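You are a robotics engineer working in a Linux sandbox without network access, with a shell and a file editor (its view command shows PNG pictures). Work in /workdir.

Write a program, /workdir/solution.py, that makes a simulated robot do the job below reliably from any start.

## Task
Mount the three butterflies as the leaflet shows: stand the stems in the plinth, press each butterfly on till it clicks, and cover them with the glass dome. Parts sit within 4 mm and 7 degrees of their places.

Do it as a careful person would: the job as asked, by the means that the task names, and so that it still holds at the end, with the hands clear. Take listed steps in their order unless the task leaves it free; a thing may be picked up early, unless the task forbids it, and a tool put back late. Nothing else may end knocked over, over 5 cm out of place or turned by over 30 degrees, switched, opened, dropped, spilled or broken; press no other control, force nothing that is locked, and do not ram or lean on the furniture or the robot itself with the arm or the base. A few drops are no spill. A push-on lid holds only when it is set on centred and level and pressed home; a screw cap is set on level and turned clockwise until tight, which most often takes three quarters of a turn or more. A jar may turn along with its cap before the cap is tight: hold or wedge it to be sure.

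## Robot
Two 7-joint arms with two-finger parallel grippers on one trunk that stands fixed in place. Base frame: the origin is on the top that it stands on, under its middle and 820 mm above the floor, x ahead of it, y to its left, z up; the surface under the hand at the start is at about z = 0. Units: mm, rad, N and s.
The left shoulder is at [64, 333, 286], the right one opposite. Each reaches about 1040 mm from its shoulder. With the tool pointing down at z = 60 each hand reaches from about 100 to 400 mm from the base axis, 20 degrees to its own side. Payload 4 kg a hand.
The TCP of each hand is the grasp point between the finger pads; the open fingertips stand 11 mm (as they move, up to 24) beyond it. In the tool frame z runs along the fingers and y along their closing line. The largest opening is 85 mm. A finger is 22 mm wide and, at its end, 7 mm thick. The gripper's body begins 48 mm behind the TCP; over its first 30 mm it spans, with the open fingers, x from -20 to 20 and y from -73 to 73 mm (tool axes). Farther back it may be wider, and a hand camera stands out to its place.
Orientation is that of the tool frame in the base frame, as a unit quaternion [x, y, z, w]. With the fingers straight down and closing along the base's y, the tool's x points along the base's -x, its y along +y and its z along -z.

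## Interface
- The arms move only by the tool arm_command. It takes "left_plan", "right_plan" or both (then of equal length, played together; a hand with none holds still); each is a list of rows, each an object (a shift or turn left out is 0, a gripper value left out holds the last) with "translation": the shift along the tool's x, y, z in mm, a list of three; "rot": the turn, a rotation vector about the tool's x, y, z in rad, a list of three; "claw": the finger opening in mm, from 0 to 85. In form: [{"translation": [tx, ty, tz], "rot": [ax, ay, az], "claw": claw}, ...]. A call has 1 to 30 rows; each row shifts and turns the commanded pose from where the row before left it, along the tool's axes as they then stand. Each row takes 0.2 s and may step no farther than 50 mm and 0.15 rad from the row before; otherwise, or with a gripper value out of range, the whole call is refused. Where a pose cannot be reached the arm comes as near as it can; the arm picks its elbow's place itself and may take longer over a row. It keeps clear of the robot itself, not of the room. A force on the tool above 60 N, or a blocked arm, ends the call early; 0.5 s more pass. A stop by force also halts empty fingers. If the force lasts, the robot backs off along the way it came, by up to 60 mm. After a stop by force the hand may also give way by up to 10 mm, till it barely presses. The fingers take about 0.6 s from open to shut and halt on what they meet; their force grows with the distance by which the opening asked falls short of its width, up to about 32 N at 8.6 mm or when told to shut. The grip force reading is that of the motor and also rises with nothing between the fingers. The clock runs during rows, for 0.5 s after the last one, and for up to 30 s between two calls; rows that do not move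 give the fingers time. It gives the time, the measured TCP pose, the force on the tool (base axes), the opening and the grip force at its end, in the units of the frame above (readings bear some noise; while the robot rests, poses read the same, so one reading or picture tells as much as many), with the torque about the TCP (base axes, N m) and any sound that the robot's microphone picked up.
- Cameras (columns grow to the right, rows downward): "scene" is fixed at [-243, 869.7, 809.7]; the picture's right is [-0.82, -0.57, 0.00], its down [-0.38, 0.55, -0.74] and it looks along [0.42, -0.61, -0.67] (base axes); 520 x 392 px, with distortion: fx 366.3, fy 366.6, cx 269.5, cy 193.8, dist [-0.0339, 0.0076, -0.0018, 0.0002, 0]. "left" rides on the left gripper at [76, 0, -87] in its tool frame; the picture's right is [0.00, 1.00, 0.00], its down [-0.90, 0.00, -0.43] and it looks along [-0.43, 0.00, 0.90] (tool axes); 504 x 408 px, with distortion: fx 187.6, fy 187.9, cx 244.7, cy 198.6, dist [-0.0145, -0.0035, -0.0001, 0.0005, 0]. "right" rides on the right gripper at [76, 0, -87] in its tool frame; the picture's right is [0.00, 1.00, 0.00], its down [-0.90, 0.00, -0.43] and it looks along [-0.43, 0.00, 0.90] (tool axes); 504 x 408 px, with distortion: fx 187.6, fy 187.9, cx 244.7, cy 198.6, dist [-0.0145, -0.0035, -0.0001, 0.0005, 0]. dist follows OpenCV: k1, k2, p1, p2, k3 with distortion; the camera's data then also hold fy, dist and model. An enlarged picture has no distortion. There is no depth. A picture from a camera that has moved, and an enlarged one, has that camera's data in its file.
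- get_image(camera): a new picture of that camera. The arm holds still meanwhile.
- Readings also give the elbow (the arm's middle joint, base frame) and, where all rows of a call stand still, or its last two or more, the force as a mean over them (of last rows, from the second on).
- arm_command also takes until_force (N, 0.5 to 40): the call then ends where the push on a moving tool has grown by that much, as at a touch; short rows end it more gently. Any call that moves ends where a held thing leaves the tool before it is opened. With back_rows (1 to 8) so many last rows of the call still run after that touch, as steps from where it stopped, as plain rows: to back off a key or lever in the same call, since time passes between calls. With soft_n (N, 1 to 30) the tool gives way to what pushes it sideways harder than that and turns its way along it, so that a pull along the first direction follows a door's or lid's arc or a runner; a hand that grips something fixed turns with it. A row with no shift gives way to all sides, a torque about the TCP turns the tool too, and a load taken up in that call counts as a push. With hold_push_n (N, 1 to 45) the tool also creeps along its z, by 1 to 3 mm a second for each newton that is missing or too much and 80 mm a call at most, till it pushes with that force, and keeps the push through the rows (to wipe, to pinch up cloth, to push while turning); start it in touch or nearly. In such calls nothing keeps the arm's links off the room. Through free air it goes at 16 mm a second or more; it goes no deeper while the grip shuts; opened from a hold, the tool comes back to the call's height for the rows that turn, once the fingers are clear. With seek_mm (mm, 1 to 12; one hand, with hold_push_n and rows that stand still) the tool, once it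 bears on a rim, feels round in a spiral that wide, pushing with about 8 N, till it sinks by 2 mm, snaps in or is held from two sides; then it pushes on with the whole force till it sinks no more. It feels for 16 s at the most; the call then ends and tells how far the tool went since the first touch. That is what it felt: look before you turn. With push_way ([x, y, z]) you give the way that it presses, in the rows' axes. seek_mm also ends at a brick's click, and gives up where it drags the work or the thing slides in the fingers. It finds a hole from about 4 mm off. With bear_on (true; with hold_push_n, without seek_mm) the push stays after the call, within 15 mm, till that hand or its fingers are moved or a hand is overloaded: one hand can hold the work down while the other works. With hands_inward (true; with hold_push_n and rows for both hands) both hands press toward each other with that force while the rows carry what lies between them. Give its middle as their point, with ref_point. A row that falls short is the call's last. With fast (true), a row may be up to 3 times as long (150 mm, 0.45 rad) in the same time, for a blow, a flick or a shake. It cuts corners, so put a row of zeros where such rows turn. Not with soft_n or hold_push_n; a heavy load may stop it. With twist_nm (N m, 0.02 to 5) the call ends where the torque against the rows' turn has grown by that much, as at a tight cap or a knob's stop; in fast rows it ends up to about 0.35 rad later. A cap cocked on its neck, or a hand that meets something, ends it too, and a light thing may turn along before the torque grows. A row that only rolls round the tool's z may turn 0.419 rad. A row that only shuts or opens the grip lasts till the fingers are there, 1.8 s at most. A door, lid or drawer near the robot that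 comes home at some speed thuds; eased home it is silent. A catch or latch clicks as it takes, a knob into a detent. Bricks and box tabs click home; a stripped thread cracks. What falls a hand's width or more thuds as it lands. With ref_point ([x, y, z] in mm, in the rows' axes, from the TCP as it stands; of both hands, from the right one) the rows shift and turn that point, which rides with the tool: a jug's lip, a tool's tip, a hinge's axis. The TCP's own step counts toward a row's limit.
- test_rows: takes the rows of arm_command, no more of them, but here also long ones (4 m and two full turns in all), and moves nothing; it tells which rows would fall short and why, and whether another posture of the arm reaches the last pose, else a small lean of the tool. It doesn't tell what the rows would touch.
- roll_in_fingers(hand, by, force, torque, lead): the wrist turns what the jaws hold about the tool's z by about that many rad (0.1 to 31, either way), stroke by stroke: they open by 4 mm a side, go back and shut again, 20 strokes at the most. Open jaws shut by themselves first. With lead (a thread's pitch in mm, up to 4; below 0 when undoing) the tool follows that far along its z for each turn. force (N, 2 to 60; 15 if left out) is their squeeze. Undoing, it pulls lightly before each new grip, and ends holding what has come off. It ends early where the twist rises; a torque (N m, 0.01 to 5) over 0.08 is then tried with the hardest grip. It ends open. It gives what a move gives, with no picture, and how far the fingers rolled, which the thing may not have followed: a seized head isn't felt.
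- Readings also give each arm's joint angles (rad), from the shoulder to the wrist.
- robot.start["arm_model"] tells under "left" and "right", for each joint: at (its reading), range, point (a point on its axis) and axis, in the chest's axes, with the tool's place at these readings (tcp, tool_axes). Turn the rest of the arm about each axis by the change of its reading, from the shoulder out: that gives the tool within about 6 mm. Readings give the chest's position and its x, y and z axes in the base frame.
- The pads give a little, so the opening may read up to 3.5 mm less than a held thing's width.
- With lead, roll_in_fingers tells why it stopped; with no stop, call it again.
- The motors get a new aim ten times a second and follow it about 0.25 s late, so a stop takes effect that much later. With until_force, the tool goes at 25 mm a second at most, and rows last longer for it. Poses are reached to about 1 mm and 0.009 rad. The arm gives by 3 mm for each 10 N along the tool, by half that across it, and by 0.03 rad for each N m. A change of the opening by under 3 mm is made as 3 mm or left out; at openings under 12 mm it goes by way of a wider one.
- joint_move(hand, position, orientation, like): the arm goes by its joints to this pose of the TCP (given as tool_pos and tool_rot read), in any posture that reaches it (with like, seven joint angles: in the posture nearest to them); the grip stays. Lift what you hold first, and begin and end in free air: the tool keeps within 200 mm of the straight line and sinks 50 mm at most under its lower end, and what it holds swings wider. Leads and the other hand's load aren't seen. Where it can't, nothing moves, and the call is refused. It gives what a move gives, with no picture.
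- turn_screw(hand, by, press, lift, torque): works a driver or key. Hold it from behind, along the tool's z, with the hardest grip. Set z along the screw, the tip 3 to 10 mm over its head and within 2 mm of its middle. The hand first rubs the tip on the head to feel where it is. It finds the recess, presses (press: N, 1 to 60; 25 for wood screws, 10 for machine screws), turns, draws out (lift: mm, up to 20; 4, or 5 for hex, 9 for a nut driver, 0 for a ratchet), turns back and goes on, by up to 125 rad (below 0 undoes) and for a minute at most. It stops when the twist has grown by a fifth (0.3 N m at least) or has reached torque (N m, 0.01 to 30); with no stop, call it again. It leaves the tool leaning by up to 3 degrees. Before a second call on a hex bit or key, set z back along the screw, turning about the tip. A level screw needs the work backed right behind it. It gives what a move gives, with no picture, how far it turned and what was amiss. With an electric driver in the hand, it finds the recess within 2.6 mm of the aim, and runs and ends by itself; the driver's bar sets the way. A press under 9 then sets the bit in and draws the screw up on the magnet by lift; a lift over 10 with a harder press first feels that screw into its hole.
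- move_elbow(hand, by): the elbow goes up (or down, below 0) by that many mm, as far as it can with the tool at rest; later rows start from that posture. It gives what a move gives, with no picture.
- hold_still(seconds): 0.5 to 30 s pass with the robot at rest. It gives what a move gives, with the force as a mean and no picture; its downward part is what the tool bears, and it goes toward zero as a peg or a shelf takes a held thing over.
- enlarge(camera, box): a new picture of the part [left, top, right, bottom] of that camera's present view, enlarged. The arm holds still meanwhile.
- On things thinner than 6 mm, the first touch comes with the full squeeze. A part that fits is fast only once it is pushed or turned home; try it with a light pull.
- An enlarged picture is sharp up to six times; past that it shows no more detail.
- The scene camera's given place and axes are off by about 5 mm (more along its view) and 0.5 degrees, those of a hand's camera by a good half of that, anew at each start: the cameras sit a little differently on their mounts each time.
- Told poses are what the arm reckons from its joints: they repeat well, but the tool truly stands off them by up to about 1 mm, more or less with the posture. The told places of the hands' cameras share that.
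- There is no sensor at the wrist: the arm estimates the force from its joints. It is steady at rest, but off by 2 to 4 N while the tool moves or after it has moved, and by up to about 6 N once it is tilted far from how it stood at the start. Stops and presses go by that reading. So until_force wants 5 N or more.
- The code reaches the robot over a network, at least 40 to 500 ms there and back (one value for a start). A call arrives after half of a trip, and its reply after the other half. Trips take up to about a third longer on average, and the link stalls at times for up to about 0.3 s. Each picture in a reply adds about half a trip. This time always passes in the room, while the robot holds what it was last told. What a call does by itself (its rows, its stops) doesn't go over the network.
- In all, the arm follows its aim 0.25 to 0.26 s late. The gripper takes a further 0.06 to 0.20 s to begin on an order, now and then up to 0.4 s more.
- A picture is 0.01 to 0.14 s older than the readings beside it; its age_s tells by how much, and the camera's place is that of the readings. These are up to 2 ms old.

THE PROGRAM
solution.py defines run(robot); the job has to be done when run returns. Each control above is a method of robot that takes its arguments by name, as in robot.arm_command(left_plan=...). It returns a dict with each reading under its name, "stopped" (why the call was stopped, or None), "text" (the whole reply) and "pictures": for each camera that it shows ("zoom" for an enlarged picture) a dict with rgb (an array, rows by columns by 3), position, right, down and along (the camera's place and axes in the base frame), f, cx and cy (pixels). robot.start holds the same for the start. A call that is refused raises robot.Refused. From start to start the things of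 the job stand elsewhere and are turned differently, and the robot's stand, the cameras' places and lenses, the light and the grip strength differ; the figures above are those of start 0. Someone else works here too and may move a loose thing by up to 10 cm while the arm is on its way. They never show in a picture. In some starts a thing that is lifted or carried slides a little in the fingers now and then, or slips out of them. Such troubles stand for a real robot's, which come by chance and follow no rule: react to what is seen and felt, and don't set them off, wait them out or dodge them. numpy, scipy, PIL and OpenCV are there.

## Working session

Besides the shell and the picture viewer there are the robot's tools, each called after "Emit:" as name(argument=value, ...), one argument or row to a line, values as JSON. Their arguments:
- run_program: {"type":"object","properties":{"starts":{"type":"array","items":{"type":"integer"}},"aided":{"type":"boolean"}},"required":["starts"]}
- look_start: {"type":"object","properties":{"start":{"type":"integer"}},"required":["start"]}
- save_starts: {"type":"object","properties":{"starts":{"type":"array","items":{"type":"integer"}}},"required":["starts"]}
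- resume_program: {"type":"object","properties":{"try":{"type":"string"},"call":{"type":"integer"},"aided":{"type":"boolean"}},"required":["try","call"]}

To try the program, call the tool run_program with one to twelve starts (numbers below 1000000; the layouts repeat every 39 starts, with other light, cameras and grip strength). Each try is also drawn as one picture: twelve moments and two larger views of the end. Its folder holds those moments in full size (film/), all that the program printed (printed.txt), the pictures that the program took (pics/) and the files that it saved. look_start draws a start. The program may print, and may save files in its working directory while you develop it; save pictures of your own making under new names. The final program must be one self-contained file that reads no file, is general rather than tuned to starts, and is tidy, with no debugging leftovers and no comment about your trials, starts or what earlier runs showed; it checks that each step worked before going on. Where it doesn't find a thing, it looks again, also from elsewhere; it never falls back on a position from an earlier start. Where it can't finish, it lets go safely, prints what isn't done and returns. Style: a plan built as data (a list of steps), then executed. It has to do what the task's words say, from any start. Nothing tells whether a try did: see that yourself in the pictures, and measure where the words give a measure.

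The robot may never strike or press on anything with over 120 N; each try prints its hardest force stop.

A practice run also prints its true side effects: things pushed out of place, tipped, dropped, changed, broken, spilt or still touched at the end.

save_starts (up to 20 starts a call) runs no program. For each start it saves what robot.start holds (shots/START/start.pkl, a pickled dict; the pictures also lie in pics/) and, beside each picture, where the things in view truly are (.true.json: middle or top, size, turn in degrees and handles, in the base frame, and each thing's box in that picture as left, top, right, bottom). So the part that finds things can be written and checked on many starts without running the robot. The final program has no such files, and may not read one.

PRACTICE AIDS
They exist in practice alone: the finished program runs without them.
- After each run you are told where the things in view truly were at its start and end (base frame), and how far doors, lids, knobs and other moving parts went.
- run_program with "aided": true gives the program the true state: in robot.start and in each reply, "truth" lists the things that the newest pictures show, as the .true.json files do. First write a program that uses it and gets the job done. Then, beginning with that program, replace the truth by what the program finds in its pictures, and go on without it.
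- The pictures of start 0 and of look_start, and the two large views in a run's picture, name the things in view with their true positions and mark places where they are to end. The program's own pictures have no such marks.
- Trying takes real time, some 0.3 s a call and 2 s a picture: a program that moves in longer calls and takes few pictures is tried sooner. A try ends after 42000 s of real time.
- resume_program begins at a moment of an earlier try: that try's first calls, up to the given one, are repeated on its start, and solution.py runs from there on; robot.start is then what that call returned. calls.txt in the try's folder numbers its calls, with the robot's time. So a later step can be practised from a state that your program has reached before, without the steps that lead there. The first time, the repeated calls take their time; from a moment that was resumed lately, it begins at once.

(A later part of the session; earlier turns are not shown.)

```bash
cd /workdir && cat src/80_mounting.py src/25_plan.py; cat t12.py
```

```text
# ------------------------------------------------------------------------------------ mounting

HANDY = 8.0    # the merit from which on a way to pick a part up is a good one


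def tool_for(hand, place, height=0.0):
    """The tool pose that has the load that high over the place."""
    return nearest_like(place, hand.held).pose @ shift(height * UP) @ inv(hand.load.pose)


def worths(bench, hand, step, *without):
    """How well the hand could mount the part in each of its top grips: 0 at best, -25 for not at all."""
    merits, _ = reach(bench, hand, step.place(bench), top_grips(step.part), step.hovers[0], *without)
    return np.maximum(merits / 2 - 10, -25)


def best_pick(bench, step, body, *without):
    """The merit, hand, tool pose and kind of grip of the best way to pick the part up for mounting."""
    is_lying, choices = tilt(body.pose) > 45 and body.name != "dome", []
    for hand in bench.hands:
        worth = worths(bench, bench.other(hand) if is_lying else hand, step, *without)
        for grips in side_grips(body.name) if is_lying else [top_grips(body.name)]:
            merits, poses = reach(bench, hand, body, grips, step.hovers[0], *without)
            merits += max(worth.max(), -5) if is_lying else worth
            choices.append((merits.max(), hand, poses[merits.argmax()], grips))
    return max(choices, key=lambda choice: choice[0])


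def pick(bench, step):
    """Take hold of the step's part; the dome is put aside first if it is in the way."""
    body = bench.things[step.part]
    merit, hand, pose, grips = best_pick(bench, step, body)
    if merit < HANDY and body.name != "dome" and best_pick(bench, step, body, "dome")[0] > merit + 4:
        put_aside(bench, pick_up(bench, STEP_OF["dome"]))
        merit, hand, pose, grips = best_pick(bench, step, body)
    if tilt(body.pose) > 45 and (merit == -np.inf or merit < HANDY and bench.retries % 3 == 2):
        if nudge(bench, body, lambda pushed: best_pick(bench, step, pushed)[0]):
            raise Setback(f"the {body.name} had to be pushed clear")
    if merit == -np.inf:
        raise Setback(f"neither hand can get at the {body.name}")
    bench.stand_by(bench.other(hand))
    take(bench, hand, body, pose, grips)
    return hand


def pick_up(bench, step):
    hand = pick(bench, step)
    hand.move(shift(step.hovers[0] * UP) @ hand.pose, 6.0)
    return hand


def put_aside(bench, hand):
    """Put the load where it is easy to pick up again, and see how it has settled."""
    name = hand.load.name
    put_down(bench, hand, lambda place: best_pick(bench, STEP_OF[name], place)[0] > HANDY)
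    result = refit(bench, bench.things[name], close_ups(bench, bench.things[name]), 2.0)
    if result.quality < SURE:
        raise Setback(f"the {name} has not stayed where it was put")
    bench.things[name] = result.body


def fetch(bench, step):
    """Bring the part over its place, changing hands or grip till it is held in a way that fits there."""
    for _ in range(6):
        hand = bench.holder(step.part) or pick_up(bench, step)
        (merit,), (pose,) = reach(bench, hand, step.place(bench), present_grip(hand), step.hovers[0])
        if merit > -np.inf:
            bench.stand_by(bench.other(hand))
            hover = (step.seat(bench).pose @ shift(step.hovers[0] * UP) @ inv(step.place(bench).pose)) @ pose
            bench.travel(hand, hover)
            return hand
        is_held_from_the_side = hand.load.pose[2, 2] > -0.7
        if not (is_held_from_the_side and hand_over(bench, hand, worths(bench, bench.other(hand), step))):
            put_aside(bench, hand)
    raise Setback(f"no grip on the {step.part} fits its place")


def display(bench, step):
    """Points all over the plinth, what stands on it, and the step's part."""
    names = ["plinth", step.part] + [earlier.part for earlier in PLAN[:PLAN.index(step)]]
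    return np.vstack([bench.body(name).bounds(5) for name in names])


def fit_held(bench, hand, views):
    """Measure the load; if it is not as it was taken, it may have slid down or swung between the pads."""
    pivot, scenery = hand.pose @ shift(0, 0, fingertip(hand.gap) - 8), bench.scenery(hand.load.name)
    result = fit(hand.held, [2, 1, 2, 1.5, 3, 2], views, scenery, pivot)
    if result.quality > SURE + 0.05:
        return result
    slid = [fit(hand.held.moved(shift(-drop * UP)), [5, 1, 4, 1.5, 9, 2], views, scenery, pivot)
            for drop in range(0, 21, 5)]
    return max([result, *slid], key=lambda result: result.quality)


def gauge(bench, hand, step):
    """Measure the held part and its base, in its hand's camera and from two sides with the other's.

    Tells whether the part was seen in the fingers.
    """
    watcher, held, seat = bench.other(hand), hand.held, step.seat(bench)
    size = held.shape.solids[0].half[0]
    mating = [cylinder(size, 0, 14).moved(held.pose), cylinder(size, step.depth - 8, step.depth + 1).moved(seat.pose)]
    points, views = np.vstack([solid.skin(max(size, 7)) for solid in mating]), []
    down, back = seat.at(0) - held.at(0), -STAND_OFF * hand.pose[:3, 2]
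    for _ in range(2):
        bench.watch(watcher, points, (step.part, step.base, "plinth"), [view.eye[:3, 3] for view in views],
                    (down / 2, down, down + back))
        views.append(bench.view(watcher, display(bench, step)))
    views.append(bench.view(hand, display(bench, step)))
    register(bench, views)
    if step.base in STEMS:
        result = fit_seated(bench, step.base, views)
        if result.quality < SURE:
            raise Setback(f"the {step.base} is not in its hole")
        bench.things[step.base] = result.body
    result = fit_held(bench, hand, views)
    if result.quality > SURE:
        hand.load = result.body.moved(inv(hand.pose))
    return result.quality > SURE


def slide_home(bench, hand, step):
    """Lower the part along its seat's axis; tells whether it went in."""
    seat = step.seat(bench)
    hand.home_in(tool_for(hand, seat, step.depth + 3))
    for force in (7, 11):
        hand.move(tool_for(hand, seat, -4), 2.0, until_force=force)
        height = (inv(seat.pose) @ hand.held.pose)[2, 3]
        if height < 2.5:
            return True
    return False


def insert(bench, hand, step):
    for height in step.hovers + 3 * step.hovers[-1:]:
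        for _ in range(3):
            hand.home_in(tool_for(hand, step.seat(bench), height), 1.5)
            if not gauge(bench, hand, step):
                back_away(bench)
                if hand.load:
                    put_aside(bench, hand)
                raise Setback(f"the {step.part} is not seen in the fingers")
            if hand.off(tool_for(hand, step.seat(bench), height)) < 5:
                break
        if height != step.hovers[-1]:
            hand.home_in(tool_for(hand, step.seat(bench), height), 1.0)
        elif slide_home(bench, hand, step):
            return
        else:
            hand.move(shift(step.depth * UP) @ hand.pose, 5.0)
    raise Setback(f"the {step.part} does not slide into place")


def straighten(bench, hand, step):
    """Bring a held butterfly upright over its stem's hole, at the height that it has."""
    goal = tool_for(hand, step.place(bench))
    goal[2, 3] += hand.held.at(0)[2] - step.place(bench).at(0)[2]
    hand.home_in(goal, 0.8)


def press(hand, has_clicked):
    """Push down ever harder till the click, along the way the arm gives so that it does not drift.

    Tells whether the part is home: it has clicked, or it bears more than a click takes.
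    """
    way = hand.pose[:3, :3].T @ -UP * (1, 1, 2)
    start, idle, pushes, is_home = hand.pose, hand.reading("wrist_force")[2], 0, has_clicked()
    while not is_home and pushes < 22:
        hand.command([{"translation": way.tolist()}])
        pushes, is_home = pushes + 1, has_clicked() or hand.reading("wrist_force")[2] - idle > 48
    sunk = (inv(start) @ hand.pose)[:3, 3] @ way / (way @ way)
    hand.command(2 * [{"translation": (way * min(sunk - pushes, 0) / 2).tolist()}])
    return is_home


def inspect(bench, step):
    """Look at all that is mounted, and make sure of this step and of those before it."""
    if step.part not in review(bench, [bench.view(hand, display(bench, step)) for hand in bench.hands]):
        raise Setback(f"the {step.part} is not seen in its place")
    for earlier in PLAN[:PLAN.index(step) + 1]:
        if not earlier.is_done(bench):
            raise Setback(f"the {earlier.part} does not sit right")


def mount(bench, step):
    for hand in bench.hands:
        if hand.load and (hand.load.name != step.part or bench.retries > 1):
            put_aside(bench, hand)
    is_on_stem = step.clicks and step.is_seated(bench)
    hand, heard = pick(bench, step) if is_on_stem else fetch(bench, step), len(bench.link.sounds)

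    def has_clicked():
        return any(word in sound for sound in bench.link.sounds[heard:] for word in ("snap", "click"))

    if not is_on_stem:
        bench.pressed.discard(step.part)
        insert(bench, hand, step)
    try:
        if is_on_stem:
            gauge(bench, hand, step)
        if step.clicks:
            straighten(bench, hand, step)
            if step.part in bench.pressed or press(hand, has_clicked):
                bench.pressed.add(step.part)
            straighten(bench, hand, step)
    finally:
        let_go(bench, hand)
    inspect(bench, step)
    bench.stand_by(bench.other(hand))
    for hand in bench.hands:
        hand.misses.clear()


# ------------------------------------------------------------------------------------- running

PATIENCE = 20    # setbacks before the job is given up


def rise(bench, hand):
    """Lift the hand straight up over all that stands on the table, as far as the arm and its room allow."""
    lowest = min(solid.skin(50)[:, 2].min() for solid in (solid.moved(hand.pose) for solid in hand.cargo()))
    way = line(hand.pose, shift(max(TALLEST + AMPLE - lowest, 0) * UP) @ hand.pose)
    overhead = [solid.moved(bench.board) for solid in OVERHEAD] + bench.other(hand).limb()
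    count = np.cumprod((hand.ease(way) > -0.1) & (hand.room(way, hand.cargo(), overhead) > 5)).sum()
    if count:
        hand.move(way[count - 1], 10.0)


def back_away(bench):
    """After a setback: forget a load that has gone, and draw the hands out of the work, an empty one first."""
    bench.link.call("hold_still", seconds=0.5)    # fingers that have lost their load may still be shutting
    for hand in bench.hands:
        if hand.gap < 1.5:
            hand.load = None
    for hand in sorted(bench.hands, key=lambda hand: hand.load is not None):
        with suppress(Setback):
            if not hand.load and hand.room(hand.pose[None], hand.cargo(), bench.scenery())[0] < AMPLE:
                hand.move(backed(hand.pose), 10.0)
            rise(bench, hand)
        with suppress(Setback):
            bench.stand_by(hand)
        with suppress(Setback):
            if len(hand.misses) > 1 and not hand.load and hand.pose[2, 3] > TALLEST + 60:
                hand.untwist(bench.board @ RESTS[hand.side])


def run(robot):
    bench, begun = Bench(robot), []
    for _ in range(PATIENCE):
        try:
            survey(bench)
            for step in PLAN:
                if not step.is_done(bench):
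                    bench.retries = begun.count(step)
                    begun.append(step)
                    mount(bench, step)
            break
        except Setback as setback:
            print("Setback:", setback)
            bench.doubts += 1
            back_away(bench)
    for hand in bench.hands:
        with suppress(Setback):
            if hand.load:
                put_down(bench, hand)
    with suppress(Setback):
        bench.stand_by(*bench.hands)
    undone = [step.part for step in PLAN if not step.is_done(bench)]
    print("Not mounted: " + ", ".join(undone) if undone else "The butterflies are mounted and covered.")


# ---------------------------------------------------------------------------------------- plan

def nearest_like(place, body):
    """The place, turned about its axis as far toward the body as leaves its look unchanged."""
    (cosine, sine), step = (inv(place.pose) @ body.pose)[:2, 0], body.shape.symmetry
    return Body(place.name, place.pose @ turn("z", step * round(np.degrees(np.arctan2(sine, cosine)) / step)))


@dataclass(frozen=True)
class Step:
    """One part is to be set on its base."""
    part: str
    base: str
    spot: tuple      # where the part's foot belongs, in the plinth's frame
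    depth: float     # how far it slides into or over its base
    hovers: tuple    # the heights over its seat at which it is measured and lined up
    clicks: bool = False

    def place(self, bench):
        """The part where it belongs."""
        return Body(self.part, bench.things["plinth"].pose @ shift(self.spot))

    def seat(self, bench):
        """Like its place, but on a stem it follows the stem's lean."""
        place = self.place(bench)
        if self.base not in STEMS:
            return place
        stem = bench.body(self.base)
        top, lean = stem.at(STEMS[self.base] - self.depth), spin(swing(UP, stem.pose[:3, 2]))
        return place.moved(shift(top) @ lean @ shift(-place.at(0)))

    def would_seat(self, bench, body):
        """In that pose the part would rest in or on its base, however roughly."""
        if not {self.base, "plinth"} <= set(bench.things):
            return False
        miss = inv(self.seat(bench).pose) @ body.pose
        return norm(miss[:3, 3]) < 8 and tilt(miss) < 12

    def is_seated(self, bench):
        is_at_rest = self.part in bench.things and not bench.holder(self.part)
        return is_at_rest and self.would_seat(bench, bench.things[self.part])

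    def is_capped(self, bench):
        """A butterfly sits on the part."""
        return any(step.base == self.part and step.is_seated(bench) for step in PLAN)

    def is_done(self, bench):
        if self.is_capped(bench):
            return True
        if not self.is_seated(bench):
            return False
        body = bench.things[self.part]
        place = nearest_like(self.place(bench), body)
        if not self.clicks:
            return norm(place.at(10) - body.at(10)) < 3.5 and tilt(body.pose) < 6.5
        angle = np.degrees(norm(rotvec(inv(place.pose) @ body.pose)))
        return self.part in bench.pressed and norm(place.at(22) - body.at(22)) < 2.8 and angle < 5


def stand(stem, hole):
    return Step(stem, "plinth", (*HOLES[hole], FELT_TOP - HOLE_DEPTH), HOLE_DEPTH, (HOLE_DEPTH + 13,))


def press_on(butterfly, stem, hole):
    height = FELT_TOP - HOLE_DEPTH + STEMS[stem] - SOCKET_DEPTH
    return Step(butterfly, stem, (*HOLES[hole], height), SOCKET_DEPTH, (SOCKET_DEPTH + 13,), clicks=True)


PLAN = [
    stand("long stem", "back"),
    stand("medium stem", "front left"),
    stand("short stem", "front right"),
    press_on("yellow butterfly", "short stem", "front right"),
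    press_on("orange butterfly", "medium stem", "front left"),
    press_on("blue butterfly", "long stem", "back"),
    Step("dome", "plinth", (0, 0, DOME_LEDGE), FELT_TOP - DOME_LEDGE, (148, 24)),
]
STEP_OF = {step.part: step for step in PLAN}
from mock import *
_r=Bench.route
def route(s,hand,goal):
    L=_r(s,hand,goal)
    if L is None and sys._getframe(1).f_code.co_name=='travel':
        print('NO ROUTE',hand.side,sys._getframe(2).f_code.co_name,sys._getframe(3).f_code.co_name); o=s.other(hand)
        print(hand.pose[:3].T.ravel(),'\n',goal[:3].T.ravel(),'\n other',o.pose[:3].T.ravel())
        ob=s.obstacles(hand); ends=np.array([hand.pose,goal]); print(hand.room(ends,hand.cargo(),ob),hand.ease(ends))
    return L
Bench.route=route
for k in sys.argv[1:]: trial(int(k))
```

```bash
cd /workdir && cat src/20_shapes.py | sed -n 1,167p; cat t60.py; cat mock.py
```

```text
# -------------------------------------------------------------------------------------- shapes
# An edge sample is a row: point, tangent, the side on which the outside lies, the way its face
# looks (the last two are zero where they do not matter), and the radius of a rounded edge.

def strand(corners, radius=0.0, facing=(0, 0, 0), rim_of=None, spacing=1.5):
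    """Edge samples along a polyline; with rim_of it is the rim of a plate with that normal."""
    corners = np.array(corners, float)
    lengths = np.r_[0, np.cumsum(norm(np.diff(corners, axis=0), axis=1))]
    count = max(2, int(lengths[-1] / spacing))
    along = (np.arange(count) + 0.5) * lengths[-1] / count
    points = np.stack([np.interp(along, lengths, c) for c in corners.T], 1)
    tangents = unit(np.diff(corners, axis=0))[np.searchsorted(lengths, along) - 1]
    outside = np.cross(tangents, rim_of) if rim_of else 0 * points
    rest = np.c_[outside, np.tile(np.r_[facing, radius], (count, 1))]
    return np.vstack([np.c_[points, side * tangents, rest] for side in ((1, -1) if radius else (1,))])


def ring(size, z, x=0.0, y=0.0, **options):
    angles = np.linspace(0, 2 * np.pi, 97)
    corners = np.c_[x + size * np.cos(angles), y + size * np.sin(angles), np.full(97, z)]
    return strand(corners, **options)


def shaft(radius, bottom, top, **options):
    return strand([(0, 0, bottom), (0, 0, top)], radius, **options)


@dataclass(eq=False)
class Shape:
    solids: list
    edges: np.ndarray
    length: float = 0.0
    symmetry: float = 15.0    # it looks the same when turned by this many degrees


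def stem_shape(length):
    """The collar and the ends count most, since any straight edge looks like the shaft."""
    edges = [shaft(3, 2, 20, spacing=4.5), shaft(6.4, 22, 31, spacing=1.0), shaft(3, 33, length - 2, spacing=4.5),
             ring(6.4, 22), ring(6.4, 31), ring(2, length, spacing=1.0), ring(2, 0, spacing=1.0)]
    return Shape([cylinder(3, 2, length - 2), cylinder(2, 0, length), cylinder(6.4, 22, 31)],
                 np.vstack(edges), length)


WING_RIMS = [[(4.6, 18.6), (9.1, 14.9), (13.9, 16.8), (15.5, 22.1), (12.6, 25.7)],
             [(13.8, 28.7), (19.0, 32.2), (21.6, 39.4), (21.0, 43.1), (14.9, 42.1), (6.3, 36.5), (4.0, 32.0)]]
ENAMELS = [[(3.7, 29.8), (12.8, 29.0), (17.3, 31.9), (19.4, 38.1), (18.7, 41.4), (13.8, 40.7), (6.9, 36.0)],
           [(2.8, 26.1), (4.6, 19.7), (8.6, 16.3), (12.7, 18.2), (13.9, 22.5), (11.3, 25.8)]]


def butterfly_shape():
    """The socket stands on the origin; the wings spread along y, alike on both faces."""
    edges = [shaft(6.25, 0, 12, spacing=0.8), ring(6.25, 0, spacing=1.0), ring(6.25, 12)]
    for side in (1, -1):
        edges += [strand([(0, side * y, z) for y, z in rim], 1.0, rim_of=(side, 0, 0)) for rim in WING_RIMS]
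        for face, enamel in product((1, -1), ENAMELS):
            edges.append(strand([(1.3 * face, side * y, z) for y, z in enamel + enamel[:1]], facing=(face, 0, 0)))
    solids = [cylinder(6.25, 0, 12), cylinder(2.5, 12, 37),
              box((-1.6, 1.6), (-23, 23), (27, 44)), box((-1.6, 1.6), (-17, 17), (13.5, 27))]
    return Shape(solids, np.vstack(edges), 44.0, 180.0)


def dome_shape():
    edges = [ring(52.4, 1.6, radius=1.3, spacing=4), shaft(12, 163, 175, spacing=1.5),
             ring(12, 175, spacing=2), ring(12, 163, spacing=2), ring(12, 151, spacing=2)]
    solids = [cylinder(55.5, 0, 138, is_clear=True), cylinder(42, 138, 152, is_clear=True),
              cylinder(12, 163, 175), cylinder(6.5, 152, 179)]
    return Shape(solids, np.vstack(edges), 179.0)


# The plinth's x runs from its nameplate to its back, so y is to the left as the leaflet is read.
HOLES = {"back": (21.0, 0.0), "front left": (-10.5, 18.2), "front right": (-10.5, -18.2)}
FELT_TOP, HOLE_DEPTH, DOME_LEDGE, SOCKET_DEPTH = 26.0, 20.0, 16.0, 10.0

# The board carries a rack with a hole for each stem and a peg for each butterfly.
BOARD_TOP = 8.0
RACK_HOLES = [(x, 47.0, 12.0) for x in (-36.0, 2.0, 40.0)]
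PEGS = [(x, -171.0, 16.0) for x in (-62.0, -20.0, 22.0)]


def plinth_shape(filled=()):
    """Over each of the holes that are filled, the top of a stem's collar shows."""
    edges = [ring(size, FELT_TOP + 0.2, *hole, spacing=1.2) for hole in HOLES.values() for size in (3.3, 5.6)]
    edges += [ring(6.4, FELT_TOP - HOLE_DEPTH + 31, *hole, spacing=1.0) for hole in filled]
    edges += [ring(49, FELT_TOP - 2.2, spacing=3), ring(49, DOME_LEDGE, spacing=6),
              ring(64, 10.3, spacing=6), ring(64, 0, spacing=6)]
    solids = [cylinder(64, 0, 10), cylinder(59, 10, DOME_LEDGE), cylinder(49, DOME_LEDGE, FELT_TOP - 2.2),
              cylinder(46.6, DOME_LEDGE, FELT_TOP)]
    return Shape(solids, np.vstack(edges), FELT_TOP, 120.0)


def oblong(left, right, front, back, z):
    return strand([(left, front, z), (right, front, z), (right, back, z), (left, back, z), (left, front, z)], spacing=5)


def board_shape():
    solids = [box((-95, 95), (-200, 200), (0, BOARD_TOP)), box((-50, 54), (36, 58), (0, 25))]
    solids += [cylinder(size, 0, z + pin, x, y) for x, y, z in PEGS for size, pin in ((7, 0), (2.5, 9))]
    return Shape(solids, np.vstack([oblong(-88, 88, -193, 193, BOARD_TOP), oblong(-50, 54, 36, 58, 24.5)]), 0.0, 360.0)


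STEMS = {"long stem": 105.0, "medium stem": 75.0, "short stem": 45.0}
BUTTERFLIES = {"blue butterfly": 290.0, "orange butterfly": 45.0, "yellow butterfly": 88.0}    # hues in Lab
SMALL_PARTS = (*STEMS, *BUTTERFLIES)
SHAPES = {"board": board_shape(), "plinth": plinth_shape(), "dome": dome_shape(),
          **{name: stem_shape(length) for name, length in STEMS.items()},
          **dict.fromkeys(BUTTERFLIES, butterfly_shape())}

# Space to keep out of, in the board's frame: shelves and mirror, the wall, and the salon's things all round.
OVERHEAD = [box((200, 400), (-900, -30), (420, 1200)), box((200, 400), (630, 1200), (420, 1200)),
            box((290, 400), (-30, 630), (420, 1200))]
KEEP_OUT = [*OVERHEAD, box((335, 900), (-900, 1200), (0, 1200)),
            box((175, 400), (-900, 1200), (0, 120)), box((140, 400), (-68, 127), (0, 6)),
            cylinder(77, 0, 85, 204, 240), box((104, 400), (190, 290), (0, 70)), box((125, 400), (335, 400), (0, 110)),
            box((-90, 400), (-900, -240), (0, 35)), box((-90, 400), (-900, -260), (0, 55)),
            box((30, 400), (-900, -410), (0, 200)), box((-60, 400), (375, 1200), (0, 110)),
            box((-110, 400), (580, 1200), (0, 290))]
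TALLEST = 195.0    # no part stands higher than this
TABLE_AND_POST = [box((-400, 900), (-1200, 1200), (-200, 0)), box((-160, 55), (-60, 60), (0, 1000))]


@dataclass(eq=False)
class Body:
    name: str
    pose: np.ndarray
    shape: Shape = None

    def __post_init__(self):
        self.shape = self.shape or SHAPES[self.name]

    def moved(self, motion):
        return replace(self, pose=motion @ self.pose)

    def solids(self):
        return [solid.moved(self.pose) for solid in self.shape.solids]

    def at(self, height):
        """The point at that height on its axis."""
        return self.pose[:3, 3] + height * self.pose[:3, 2]

    def bounds(self, margin=0.0):
        """Points all over it, and as many that far to every side."""
        points = np.vstack([solid.skin(50) for solid in self.solids()])
        return np.vstack([points + margin * way for way in np.vstack([np.eye(3), -np.eye(3)])])


def fingertip(gap):
    """How far the fingertips stand beyond the TCP; the linkage swings them out as they shut."""
    return np.sqrt(57.5 ** 2 - (gap / 2 - 5.7) ** 2) - 33.0


def gripper(gap):
    """The camera, the palm, the fingers and their linkage, in the tool frame."""
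    tip, inner = fingertip(gap), gap / 2
    solids = [box((30, 106), (-22, 22), (-135, -83)), box((-58, -30), (-22, 22), (-135, -83)),
              cylinder(44, -160, -104), box((-20, 20), (-42, 42), (-104, -72)), box((-18, 18), (-22, 22), (-72, -53))]
    for side in (1, -1):
        for width, (y0, y1), span in ((11, (0, 6.5), (tip - 37.5, tip)), (7.5, (6.5, 13), (tip - 40, tip - 5)),
                                      (14, (0, 18), (tip - 52, tip - 37.5))):
            solids.append(box((-width, width), (side * (inner + y0), side * (inner + y1)), span))
        root, joint = np.array([0, side * 13.2, -77.5]), np.array([0, side * (inner + 7.5), tip - 44.5])
        knuckle = np.array([0, side * (inner + 25.5), tip - 51])
        crank = np.array([0, side * (57 + gap / 9), -65 - gap / 3.2])
        for width, a, b in ((18, root, root + 0.65 * (joint - root)), (13.5, root, joint), (14, joint, knuckle),
                            (11, knuckle, crank), (7, np.array([0, side * 30.6, -83.5]), crank)):
            link = box((-width, width), (-6.5, 6.5), (-6, norm(b - a) + 6))
            solids.append(link.moved(shift(a) @ spin(swing(UP, unit(b - a)))))
    return solids
import mock
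from mock import *
class Done(Exception): pass
def ho(bench,giver,worths):
    taker, name = bench.other(giver), giver.load.name
    grips, side = top_grips(name), np.sign(giver.shoulder[1])
    spots=list(product((200,250,300,350),(100,30,-40,-110,-180),(120,190,260)))
    att=np.array([turn("z", bearing) @ turn("x", -side * lean) @ hanging(heading) for bearing, lean, heading in product((-30, 0, 30), (30, 45, 60), range(0, 360, 30))])
    poses=np.array([shift(s)@a for s in spots for a in att])
    poses=poses[(giver.ease(poses)>.1)&(giver.ease(backed(poses)) > 0)]
    poses = poses[giver.is_free(poses, giver.cargo(), bench.obstacles(giver, alone=True))]
    choices=[]
    for (grip, worth), yaw in product(zip(grips.poses, worths), np.arange(0, 360, max(SHAPES[name].symmetry, 45))):
        link = giver.load.pose @ turn("z", yaw) @ grip
        room = clearance(np.array([backed(link, back) for back in (0, 25, 50)]), gripper(grips.opening), gripper(giver.gap) + gripper(giver.gap + PLAY)).min()
        if room<=1: continue
        ease = np.min([giver.ease(poses), taker.ease(poses @ link), taker.ease(backed(poses @ link))], axis=0)
        apart = norm(giver.posture(poses)[0][:, None] - taker.posture(poses @ link)[0][:, :, None], axis=3).min((1, 2))
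        fine = (ease > 0.1) & (apart > 2 * ARM_RADIUS + AMPLE)
        if fine.any(): fine[fine]=taker.is_free(poses[fine]@link, gripper(OPEN), bench.fixtures() + bench.scenery(name))
        choices += [(worth + 2 * min(room, 5) + 10 * spare, spare,tuple(pose[:3,3].round().astype(int))) for pose, spare in zip(poses[fine], ease[fine])]
    best={}
    for m,s,p in choices: best[p]=max(best.get(p,(-99,0)),(m,s))
    print(giver.side,'dome',bench.things['dome'].at(0))
    for x in (200,250,300,350): print(x,' | '.join(' '.join(f"{best[(x,y,z)][0]:3.0f}" if (x,y,z) in best else '  .' for y in (100,30,-40,-110,-180)) for z in (120,190,260)))
    raise Done
mock.hand_over=ho
traceback.print_exc=lambda:None
for k in sys.argv[1:]: trial(int(k))
"""kinematic mock: planning only"""
import sys,json,pickle,glob,time,traceback
G={}
exec(compile(''.join(open(f).read() for f in sorted(glob.glob('/workdir/src/[1-8]*.py'))),'/workdir/solution.py','exec'),G)
globals().update({k:v for k,v in G.items() if not k.startswith('__')})
np.set_printoptions(precision=1,suppress=True,linewidth=200)
def truth(s,rng):
    T={}
    for c in ['scene','left','right']:
        for t in json.load(open(f'/workdir/shots/{s}/pics/000_{c}.true.json'))['things']: T[t['name']]=t
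    out={}
    for n in SHAPES:
        t=[t for k,t in T.items() if all(w in k for w in n.split()) and 'foot_top_z' in t and n not in('board','plinth')]
        if not t: continue
        t=t[0]; c=np.array(t['centre'],float); L=SHAPES[n].length
        if t['tilt']>45: out[n]=Body(n,shift(c)@turn('z',t['yaw']+90+180)@turn('y',t['tilt'])@shift(0,0,-L/2))
        else: out[n]=Body(n,shift(c[0],c[1],t['foot_top_z'][0])@turn('z',t['yaw']+90))
        if t['tilt']>45:
            z=out[n].at(6)[2]; 
    p=out['long stem'].at(0)
    by=round((p[1]-47)/50)*50; bx=[x for x in (275,325) if min(abs(p[0]-x-h[0]) for h in RACK_HOLES)<2][0]
    out['board']=Body('board',shift(bx,by,0)); out['plinth']=Body('plinth',shift(bx,by-56,8))
    return out
class Robot:
    class Refused(Exception): pass
    def __init__(s,k):
        s.start=pickle.load(open(f'/workdir/shots/{k}/start.pkl','rb')); s.r=dict(s.start); s.rows=0; s.calls=0; s.worst=(99,); s.ease=9
    def arm_command(s,until_force=None,**k):
        s.calls+=1
        for h in s.bench.hands:
            P=h.pose; Ps=[P]
            for row in k.get(h.side+'_plan',[]):
                s.rows+=1
                t=np.array(row.get('translation',[0,0,0.])); r=np.array(row.get('rot',[0,0,0.]))
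                assert norm(t)<=50 and norm(r)<=.15
                P=P@shift(t)@spin(r); Ps.append(P)
                if 'claw' in row: s.r[h.side+'_finger_gap']=row['claw'] or (h.gap-PLAY if min(abs(h.gap-w) for w in (16,14.8,34))<.01 else h.gap-6.5)
            s.r[h.side+'_tool_pos']=P[:3,3]; s.r[h.side+'_tool_rot']=Rotation.from_matrix(P[:3,:3]).as_quat()
            if len(Ps)>1: s.r[h.side+'_elbow']=h.posture(P[None])[0][0,0]; s.ease=min(s.ease,h.ease(np.array(Ps)).min())
        return dict(s.r,stopped=None)
    def hold_still(s,**k): return dict(s.r,stopped=None)
def trial(k,T=None,verbose=False):
    rng=np.random.default_rng(k); T=T or truth(k%1000,rng); R=Robot(k%1000%40); notes=[]
    def survey(bench):
        R.bench=bench
        for n,b in T.items(): bench.things.setdefault(n,b)
        bench.stand_by(*bench.hands,posts=LOOKOUTS[(bench.doubts-1)%3]); bench.doubts=0
    G['survey']=survey
    class V:
        def __init__(s,h): s.eye=h.pose@h.mount
    Bench.view=lambda s,h,p=None:V(h)
    G['fit']=lambda body,spread,views,*a:Fit(body,np.ones(len(views)),np.ones(len(views)),np.zeros((len(views),6)))
    def slide(bench,hand,step): hand.move(tool_for(hand,step.seat(bench)),5.); return True
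    G['slide_home']=slide
    G['press']=lambda hand,c:True
    def wrap(n,f):
        def g(*a,**kw):
            if n=='take': notes.append(f"{a[1].side[0]}:{a[2].name.split()[0]}({tilt(a[3]@turn('x',180)):.0f}{'w' if a[4].width>40 else ''})")
            elif n=='put_down':
                notes.append(n); name=a[1].load.name; f(*a,**kw); a[0].things[name]=a[0].things[name].moved(shift(0,0,6)); return
            else: notes.append(n)
            return f(*a,**kw)
        G[n]=g
    for n in ('take','hand_over','put_down'): wrap(n,globals()[n])
    G['print']=lambda *a:notes.append('['+' '.join(map(str,a))+']')
    G['PATIENCE']=2
    t=time.process_time()
    try: G['run'](R)
    except Exception: traceback.print_exc()
    print(k,T['board'].at(0)[:2],' '.join(notes).replace('[The butterflies are mounted and covered.]','OK'),f'calls {R.calls} rows {R.rows} ease {R.ease:.2f} cpu {time.process_time()-t:.0f}',flush=True)
if __name__=='__main__':
    for k in sys.argv[1:]: trial(int(k))
```

```bash
cd /workdir && cat src/40_hands.py src/50_bench.py
```

```text
# --------------------------------------------------------------------------------------- hands

SHOULDERS = {"left": (60.0, 330.0, 286.0), "right": (60.0, -330.0, 286.0)}
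RESTING_JOINTS = {"left": [1.0, 0.0, 0.0, 1.9, 0.0, 1.3, -0.6], "right": [-0.9, 0.1, 0.0, 1.7, 0.0, 1.3, 0.9]}
UPPER_ARM, FOREARM, WRIST_TO_TCP, ARM_RADIUS = 420.8, 314.3, 309.4, 50.0
ARM_BERTH = 62.0    # the robot lets no part of itself come nearer than this to an arm's axis
OPEN = 85.0
AMPLE = 20.0        # as much room as is ever needed
STAND_OFF = 50.0    # how far from a grip the fingers begin and end their straight way


def hanging(heading, lean=0.0):
    """The tool turned down, its camera toward the heading, leaning away from the camera's side."""
    return turn("z", heading - 180) @ turn("y", lean + 180)


def backed(pose, length=STAND_OFF):
    return pose @ shift(0, 0, -length)


def frame_of(position, *axes):
    pose = shift(position)
    pose[:3, :3] = Rotation.from_matrix(np.transpose(axes)).as_matrix()
    return pose


def eye_of(picture):
    return frame_of(picture["position"], picture["right"], picture["down"], picture["along"])


def clearance(poses, solids, obstacles):
    """For each pose, how near the solids that it carries come to the obstacles (AMPLE at most)."""
    gaps = np.full(len(poses), AMPLE)
    rough = carry(poses, np.vstack([solid.skin(40) for solid in solids]))
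    fine = np.vstack([solid.skin(np.clip(solid.half.min() / 1.5, 4.5, 12)) for solid in solids])
    for obstacle in obstacles:
        near = obstacle.distance(rough).min(1) < gaps + 28
        if near.any():
            gaps[near] = np.minimum(gaps[near], obstacle.distance(carry(poses[near], fine)).min(1))
    return gaps


class Link:
    """The robot's controls, with the latest readings and all that it has heard."""

    def __init__(self, robot):
        self.robot, self.readings, self.sounds = robot, dict(robot.start), []

    def call(self, control, **arguments):
        try:
            reply = getattr(self.robot, control)(**arguments)
        except self.robot.Refused as refusal:
            raise Setback(f"the robot refused: {refusal}") from refusal
        self.readings.update(reply)
        if reply.get("heard"):
            self.sounds.append(str(reply["heard"]))
        return reply


class Hand:
    """One arm with its gripper and its camera; load is what it holds, in the tool frame."""

    def __init__(self, link, side):
        self.link, self.side, self.load = link, side, None
        self.trail = deque(maxlen=8)     # the last poses that it has travelled from
        self.misses = deque(maxlen=4)    # the last poses that it could not reach
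        self.shoulder = np.array(SHOULDERS[side])
        self.column = cylinder(ARM_BERTH, 0, 400, *self.shoulder[:2])    # the arm's own foot and shoulder
        self.lens = link.readings["pictures"][side]
        self.mount = inv(self.pose) @ eye_of(self.lens)
        self.mount_error, self.doubt = np.eye(4), 3.0

    def reading(self, name):
        return np.array(self.link.readings[f"{self.side}_{name}"], float)

    @property
    def pose(self):
        return frame_of(self.reading("tool_pos"), *Rotation.from_quat(self.reading("tool_rot")).as_matrix().T)

    @property
    def gap(self):
        return float(np.clip(self.reading("finger_gap"), 0, OPEN))

    @property
    def held(self):
        return Body(self.load.name, self.pose @ self.load.pose)

    def cargo(self):
        """All that moves with the tool, in its frame."""
        return gripper(self.gap) + (self.load.solids() if self.load else [])

    def limb_at(self, pose, elbow, radius):
        joints = [self.shoulder * (1, 1, 0), self.shoulder, elbow, *carry(pose, np.outer([-WRIST_TO_TCP, -175], UP))]
        links = [rod(a, b, radius) for a, b in zip(joints, joints[1:])]
        return links + [solid.moved(pose) for solid in gripper(self.gap)]

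    def limb(self):
        """The arm's links and its gripper, where they are now."""
        return self.limb_at(self.pose, self.reading("elbow"), ARM_RADIUS)

    def posture(self, poses):
        """The raised elbow and other points along the arm, and how far (about rad) each pose is from being awkward."""
        pointing, closing = poses[:, :3, 2], poses[:, :3, 1]
        wrist = poses[:, :3, 3] - WRIST_TO_TCP * pointing
        reach, out = norm(wrist - self.shoulder, axis=1), unit(wrist - self.shoulder)
        hinge = unit(np.cross(UP, out))
        ahead = (reach ** 2 + UPPER_ARM ** 2 - FOREARM ** 2) / (2 * reach)
        rise = np.sqrt(np.maximum(UPPER_ARM ** 2 - ahead ** 2, 0))
        elbow = self.shoulder + ahead[:, None] * out + rise[:, None] * np.cross(out, hinge)
        forearm = unit(wrist - elbow)
        bend_axis = unit(np.cross(forearm, pointing))
        swivel, bend, roll = np.arccos(np.clip(
            [dot(bend_axis, hinge), dot(forearm, pointing), -dot(bend_axis, closing)], -1, 1))
        ease = np.min([(reach - 258) / 150, (725 - reach) / 150, 2.0 - swivel, bend - 0.3, 1.9 - bend,
                       2.75 - roll, *[(distance(poses, miss) - 60) / 300 for miss in self.misses]], axis=0)
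        spine = [elbow + share * (wrist - elbow) for share in np.linspace(0, 1, 6)]
        spine += [elbow + share * (self.shoulder - elbow) for share in (0.15, 0.3, 0.45, 0.6, 0.75)]
        spine += [wrist + length * pointing for length in (50, 100, 140)]
        return np.stack(spine, 1), ease

    def ease(self, poses):
        return self.posture(poses)[1]

    def raised_elbow(self, pose):
        return self.posture(pose[None])[0][0, 0]

    def room(self, poses, solids, obstacles):
        """In each pose, the clearance of the arm and of the solids that move with the tool."""
        spine = self.posture(poses)[0]
        arm = [obstacle.distance(spine).min(1) - ARM_RADIUS for obstacle in obstacles]
        return np.min([clearance(poses, solids, [self.column, *obstacles]), *arm], axis=0)

    def is_free(self, poses, solids, obstacles):
        """For each pose, whether the arm is at ease there and has ample room."""
        return (self.ease(poses) > 0) & (self.room(poses, solids, obstacles) >= AMPLE)

    def sees(self, poses, points):
        """In each pose, the share of the points that lie in the camera's field, clear of the hand and its load."""
        local = carry(inv(poses), points)
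        rays = carry(inv(self.mount), local)
        is_clear = unhidden(local.reshape(-1, 3), self.mount[:3, 3], self.cargo()[1:], 3.0).reshape(len(poses), -1)
        return (is_clear & (np.abs(rays[..., :2]) < rays[..., 2:] * (1.1, 0.9)).all(2)).mean(1)

    def command(self, rows, **options):
        """Play rows; tells whether they ended at a touch that was asked for."""
        for first in range(0, len(rows), 30):
            plan = {f"{self.side}_plan": rows[first:first + 30]}
            stopped = self.link.call("arm_command", **plan, **options).get("stopped")
            if stopped and "as much as was asked" in stopped:
                return True
            if stopped:
                raise Setback(stopped)
        return False

    def move(self, goal, stride, **options):
        """Go straight to the goal; tells whether a touch that was asked for came first."""
        poses = [self.pose, *line(self.pose, goal, stride)]
        steps = [inv(a) @ b for a, b in zip(poses, poses[1:])]
        rows = [{"translation": step[:3, 3].tolist(), "rot": rotvec(step).tolist()} for step in steps]
        has_touched = self.command(rows, **options)
        if not has_touched and self.off(goal) > 6:
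            self.misses.append(goal)
            raise Setback(f"the {self.side} arm has fallen short")
        return has_touched

    def raise_elbow(self):
        """The elbow swings out as the wrist turns; bring it back to where posture reckons with it."""
        if norm(self.reading("elbow") - self.raised_elbow(self.pose)) > 50:
            self.link.call("move_elbow", hand=self.side, by=150)

    def untwist(self, rest):
        """Go to rest by the joints, in the posture that is reckoned with; misses in another one do not count."""
        joints = self.reading("joint angles")
        self.link.call("joint_move", hand=self.side, position=rest[:3, 3].tolist(),
                       orientation=Rotation.from_matrix(rest[:3, :3]).as_quat().tolist(),
                       like=RESTING_JOINTS[self.side])
        if np.abs(self.reading("joint angles") - joints).max() > 2:
            self.misses.clear()

    def off(self, goal):
        """How far the fingertips are from where that pose would have them, turning included."""
        miss = inv(self.pose) @ goal
        return norm(miss[:3, 3]) + 30 * norm(rotvec(miss))

    def home_in(self, goal, tolerance=0.6):
        """Go to the goal closely; small corrections tend to overshoot, so they are made in part."""
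        for _ in range(5):
            if self.off(goal) > tolerance:
                miss = inv(self.pose) @ goal
                share = 1.0 if self.off(goal) > 3 else 0.6
                self.move(self.pose @ twist(share * np.r_[miss[:3, 3], rotvec(miss)]), 10.0)

    def grip(self, gap):
        self.command([{"claw": float(gap)}])

    def picture(self, points=None):
        """A picture enlarged on the points, or of all that the camera sees."""
        size = np.array(self.lens["rgb"].shape[1::-1], float)
        middle, half = size / 2, size / 2
        if points is not None:
            local = carry(inv(self.pose @ self.mount @ self.mount_error), points)
            rays = np.clip(local[:, :2] / np.maximum(local[:, 2:], 1), -1.5, 1.5)
            square = dot(rays, rays)[:, None]
            k1, k2 = self.lens.get("dist", (0, 0))[:2]
            pixels = (self.lens["cx"], self.lens["cy"]) + self.lens["f"] * rays * (1 + square * (k1 + k2 * square))
            pixels = np.clip(pixels, 0, size)
            half = size / 2 * np.clip(1.08 * np.max(np.ptp(pixels, axis=0) / size), 1 / 6, 1)
            middle = np.clip((pixels.min(0) + pixels.max(0)) / 2, half, size - half)
        reply = self.link.call("enlarge", camera=self.side, box=np.r_[middle - half, middle + half].tolist())
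        return reply["pictures"]["zoom"]


# --------------------------------------------------------------------------------------- bench

IN_FRONT = shift(290, -250, 0)    # where the hands look first, before the board has been seen
RESTS = {"left": shift(20, 430, 320) @ hanging(0), "right": shift(0, -360, 330) @ hanging(0)}


class Bench:
    """The two hands and the things that are known to stand or lie before them."""

    def __init__(self, robot):
        self.link = Link(robot)
        self.hands = [Hand(self.link, side) for side in SHOULDERS]
        self.things, self.pressed, self.is_calibrated = {}, set(), False
        self.doubts = 1     # reasons to look over the table anew, counted since that last succeeded
        self.retries = 0    # how often the present step has failed

    @property
    def board(self):
        return self.things["board"].pose if "board" in self.things else IN_FRONT

    def other(self, hand):
        return self.hands[1 - self.hands.index(hand)]

    def holder(self, name):
        return next((hand for hand in self.hands if hand.load and hand.load.name == name), None)

    def body(self, name):
        return self.holder(name).held if self.holder(name) else self.things[name]

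    def ground(self, point):
        """The height of the board or the table under the point."""
        return BOARD_TOP * (np.abs(carry(inv(self.board), point)[0, :2]) < (95, 200)).all()

    def riders(self):
        """The parts that rest on the plinth."""
        return [name for name in STEP_OF if {name, "plinth"} <= set(self.things) and not self.holder(name)
                and norm((self.things[name].at(0) - self.things["plinth"].at(0))[:2]) < 35]

    def move_plinth(self, pose):
        """What rests on it goes along.  Leaning stems make it seem turned a little, which is not believed."""
        if self.riders() and norm(rotvec(inv(pose) @ self.things["plinth"].pose)) < np.radians(3.5):
            pose = shift(pose[:3, 3] - self.things["plinth"].at(0)) @ self.things["plinth"].pose
        for name in self.riders():
            self.things[name] = self.things[name].moved(pose @ inv(self.things["plinth"].pose))
        self.things["plinth"] = Body("plinth", pose)

    def scenery(self, *without):
        return [solid for name in self.things if name not in without for solid in self.body(name).solids()]

    def fixtures(self):
        return TABLE_AND_POST + [solid.moved(self.board) for solid in KEEP_OUT]

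    def screens(self, hand):
        """What of the robot may stand in the view of the hand's camera, but for that hand."""
        return [hand.column, *self.other(hand).limb()]

    def obstacles(self, hand, *without, alone=False):
        """What the hand has to keep clear of, but for the things named; alone, it has the other arm at its rest.

        Till the dome is found it may stand anywhere.
        """
        other = self.other(hand)
        rest = self.board @ RESTS[other.side]
        solids = self.fixtures() + self.scenery(*without, hand.load and hand.load.name)
        solids += other.limb_at(rest, other.raised_elbow(rest), ARM_BERTH) if alone else other.limb()
        if "dome" not in self.things:
            solids.append(box((-400, 400), (-400, 500), (0, TALLEST)).moved(self.board))
        return solids

    def view(self, hand, points=None):
        picture = hand.picture(points)
        blockers = [solid.moved(hand.pose) for solid in gripper(hand.gap)[1:]] + self.screens(hand)
        return View(picture, eye_of(picture) @ hand.mount_error, blockers, hand.doubt)

    def route(self, hand, goal):
        """The shortest free way to the goal, or None; its legs come in stages."""
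        ends, cargo, obstacles = np.array([hand.pose, goal]), hand.cargo(), self.obstacles(hand)
        end_rooms, least_ease = hand.room(ends, cargo, obstacles), min(-0.05, *(hand.ease(ends) - 0.03))

        def fits(poses):
            is_near = norm(poses[:, None, :3, 3] - ends[:, :3, 3], axis=2) < 90
            needed = np.where(is_near, np.minimum(end_rooms - 2, 14), 14).min(1)
            return hand.room(poses, cargo, obstacles) >= needed

        @cache
        def wrist_turns(a, b):
            for turns in (0, 1, -1):
                poses = line(stops[a], stops[b], 10, turns)
                if hand.ease(poses).min() >= least_ease:
                    return turns if fits(poses).all() else None
            return None

        middle = ends[:, :3, 3].mean(0)
        stops = np.array([shift(lift * UP) @ backed(end, back) for end in ends
                          for lift, back in product((40, 90, 160, 240, 0), (0, 60, 140)) if lift or back]
                         + [shift(self.board[0, 3] + 50, middle[1] + aside, 340) @ hanging(heading)
                            for aside, heading in product((-120, 0, 120), (0, 90, 270))] + list(hand.trail))
        stops = np.vstack([ends, stops[(hand.ease(stops) >= least_ease) & fits(stops)]])
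        lengths = 40 + distance(stops[:, None], stops)
        for _ in range(120):
            distances, onward = dijkstra(lengths, indices=1, return_predecessors=True)
            if distances[0] == np.inf:
                break
            path = [0]
            while path[-1] != 1:
                path.append(onward[path[-1]])
            blocked = next(((a, b) for a, b in zip(path, path[1:]) if wrist_turns(a, b) is None), None)
            if blocked is None:
                return [line(stops[a], stops[b], 300.0, wrist_turns(a, b)) for a, b in zip(path, path[1:])]
            lengths[blocked] = lengths[blocked[::-1]] = np.inf
        return None

    def glance(self, body):
        """Make sure that nobody has moved the thing, if one of the cameras can tell."""
        points = np.vstack([solid.skin(25) for solid in body.shape.solids[:1]])
        points = carry(body.pose, points[points[:, 2] < 11])
        hand = max(self.hands, key=lambda hand: hand.sees(hand.pose[None], points)[0] * unhidden(
            points, (hand.pose @ hand.mount)[:3, 3], self.screens(hand), 3.0).mean())
        views = [self.view(hand, body.bounds(8))]
        if fit(body, [2.5, 2.5, 1, 1, 1, 2], views, self.scenery(body.name)).is_refuted:
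            raise Setback(f"the {body.name} is not where it was")

    def travel(self, hand, goal):
        """Go there by a free way; before going down near the plinth or the dome, look whether they have stayed."""
        if hand.off(goal) < 3:
            return
        legs = self.route(hand, goal)
        if legs is None:
            raise Setback(f"the {hand.side} hand has no free way")
        for name in () if self.doubts else ("plinth", "dome"):
            near = cylinder(170, 0, TALLEST).moved(self.things[name].pose)
            if not self.holder(name) and clearance(goal[None], hand.cargo(), [near])[0] < 0:
                self.glance(self.things[name])
        for leg in legs:
            hand.trail.append(hand.pose)
            for stage in leg:
                hand.move(stage, 25.0 if hand.load else 35.0)
                hand.raise_elbow()

    def stand_by(self, *hands, posts=RESTS):
        """Send hands to their posts, higher with the dome, and open those that are empty."""
        goals = {hand: shift(80 * (self.holder("dome") is hand) * UP) @ self.board @ posts[hand.side] for hand in hands}
        if len(hands) > 1 and self.route(hands[0], goals[hands[0]]) is None:
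            hands = hands[::-1]
        for hand in hands:
            self.travel(hand, goals[hand])
            if not hand.load and hand.gap < OPEN - 3:
                hand.grip(OPEN)

    def watch(self, hand, points, subjects, earlier, moves):
        """Bring the hand's camera to where it sees the points well, from another side than the earlier eyes.

        It leaves the other hand room for these moves.
        """
        centre, other = points.mean(0), self.other(hand).limb()
        screens = [replace(solid, is_clear=False) for solid in self.scenery(*subjects)] + self.screens(hand)
        obstacles = self.obstacles(hand) + [solid.moved(shift(move)) for move in moves for solid in other]
        poses, merits = [], []
        for bearing, slope, remove in product(range(0, 360, 20), (22, 38), (180, 250, 330)):
            eye = (shift(centre) @ turn("z", bearing) @ turn("y", -slope))[:3] @ (remove, 0, 0, 1)
            spread = min([norm(np.cross(unit(np.cross(UP, eye - centre)), unit(np.cross(UP, was - centre))))
                          for was in earlier], default=1.0)
            merit = 4 * unhidden(points, eye, screens, 2.0).mean() + 2 * min(spread, 0.9) - remove / 300
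            for lean, heading in product((0, 20, 40), range(0, 360, 45)):
                attitude = turn("z", bearing) @ turn("y", lean) @ hanging(heading)
                poses.append(shift(eye - (attitude @ hand.mount)[:3, 3]) @ attitude)
                merits.append(merit - lean / 200)
        poses = np.array(poses)
        centred = unit(carry(inv(poses @ hand.mount), points))[..., 2].mean(1)
        merits += 4 * hand.sees(poses, points) + 0.5 * centred - np.array([hand.off(pose) for pose in poses]) / 900
        merits[hand.ease(poses) < 0.1] = -np.inf
        for batch in np.split(np.argsort(-merits)[:600], 20):
            for pose in poses[batch][hand.is_free(poses[batch], hand.cargo(), obstacles)]:
                if self.route(hand, pose) is not None:
                    return self.travel(hand, pose)
        raise Setback(f"the {hand.side} hand finds no place to watch from")
```

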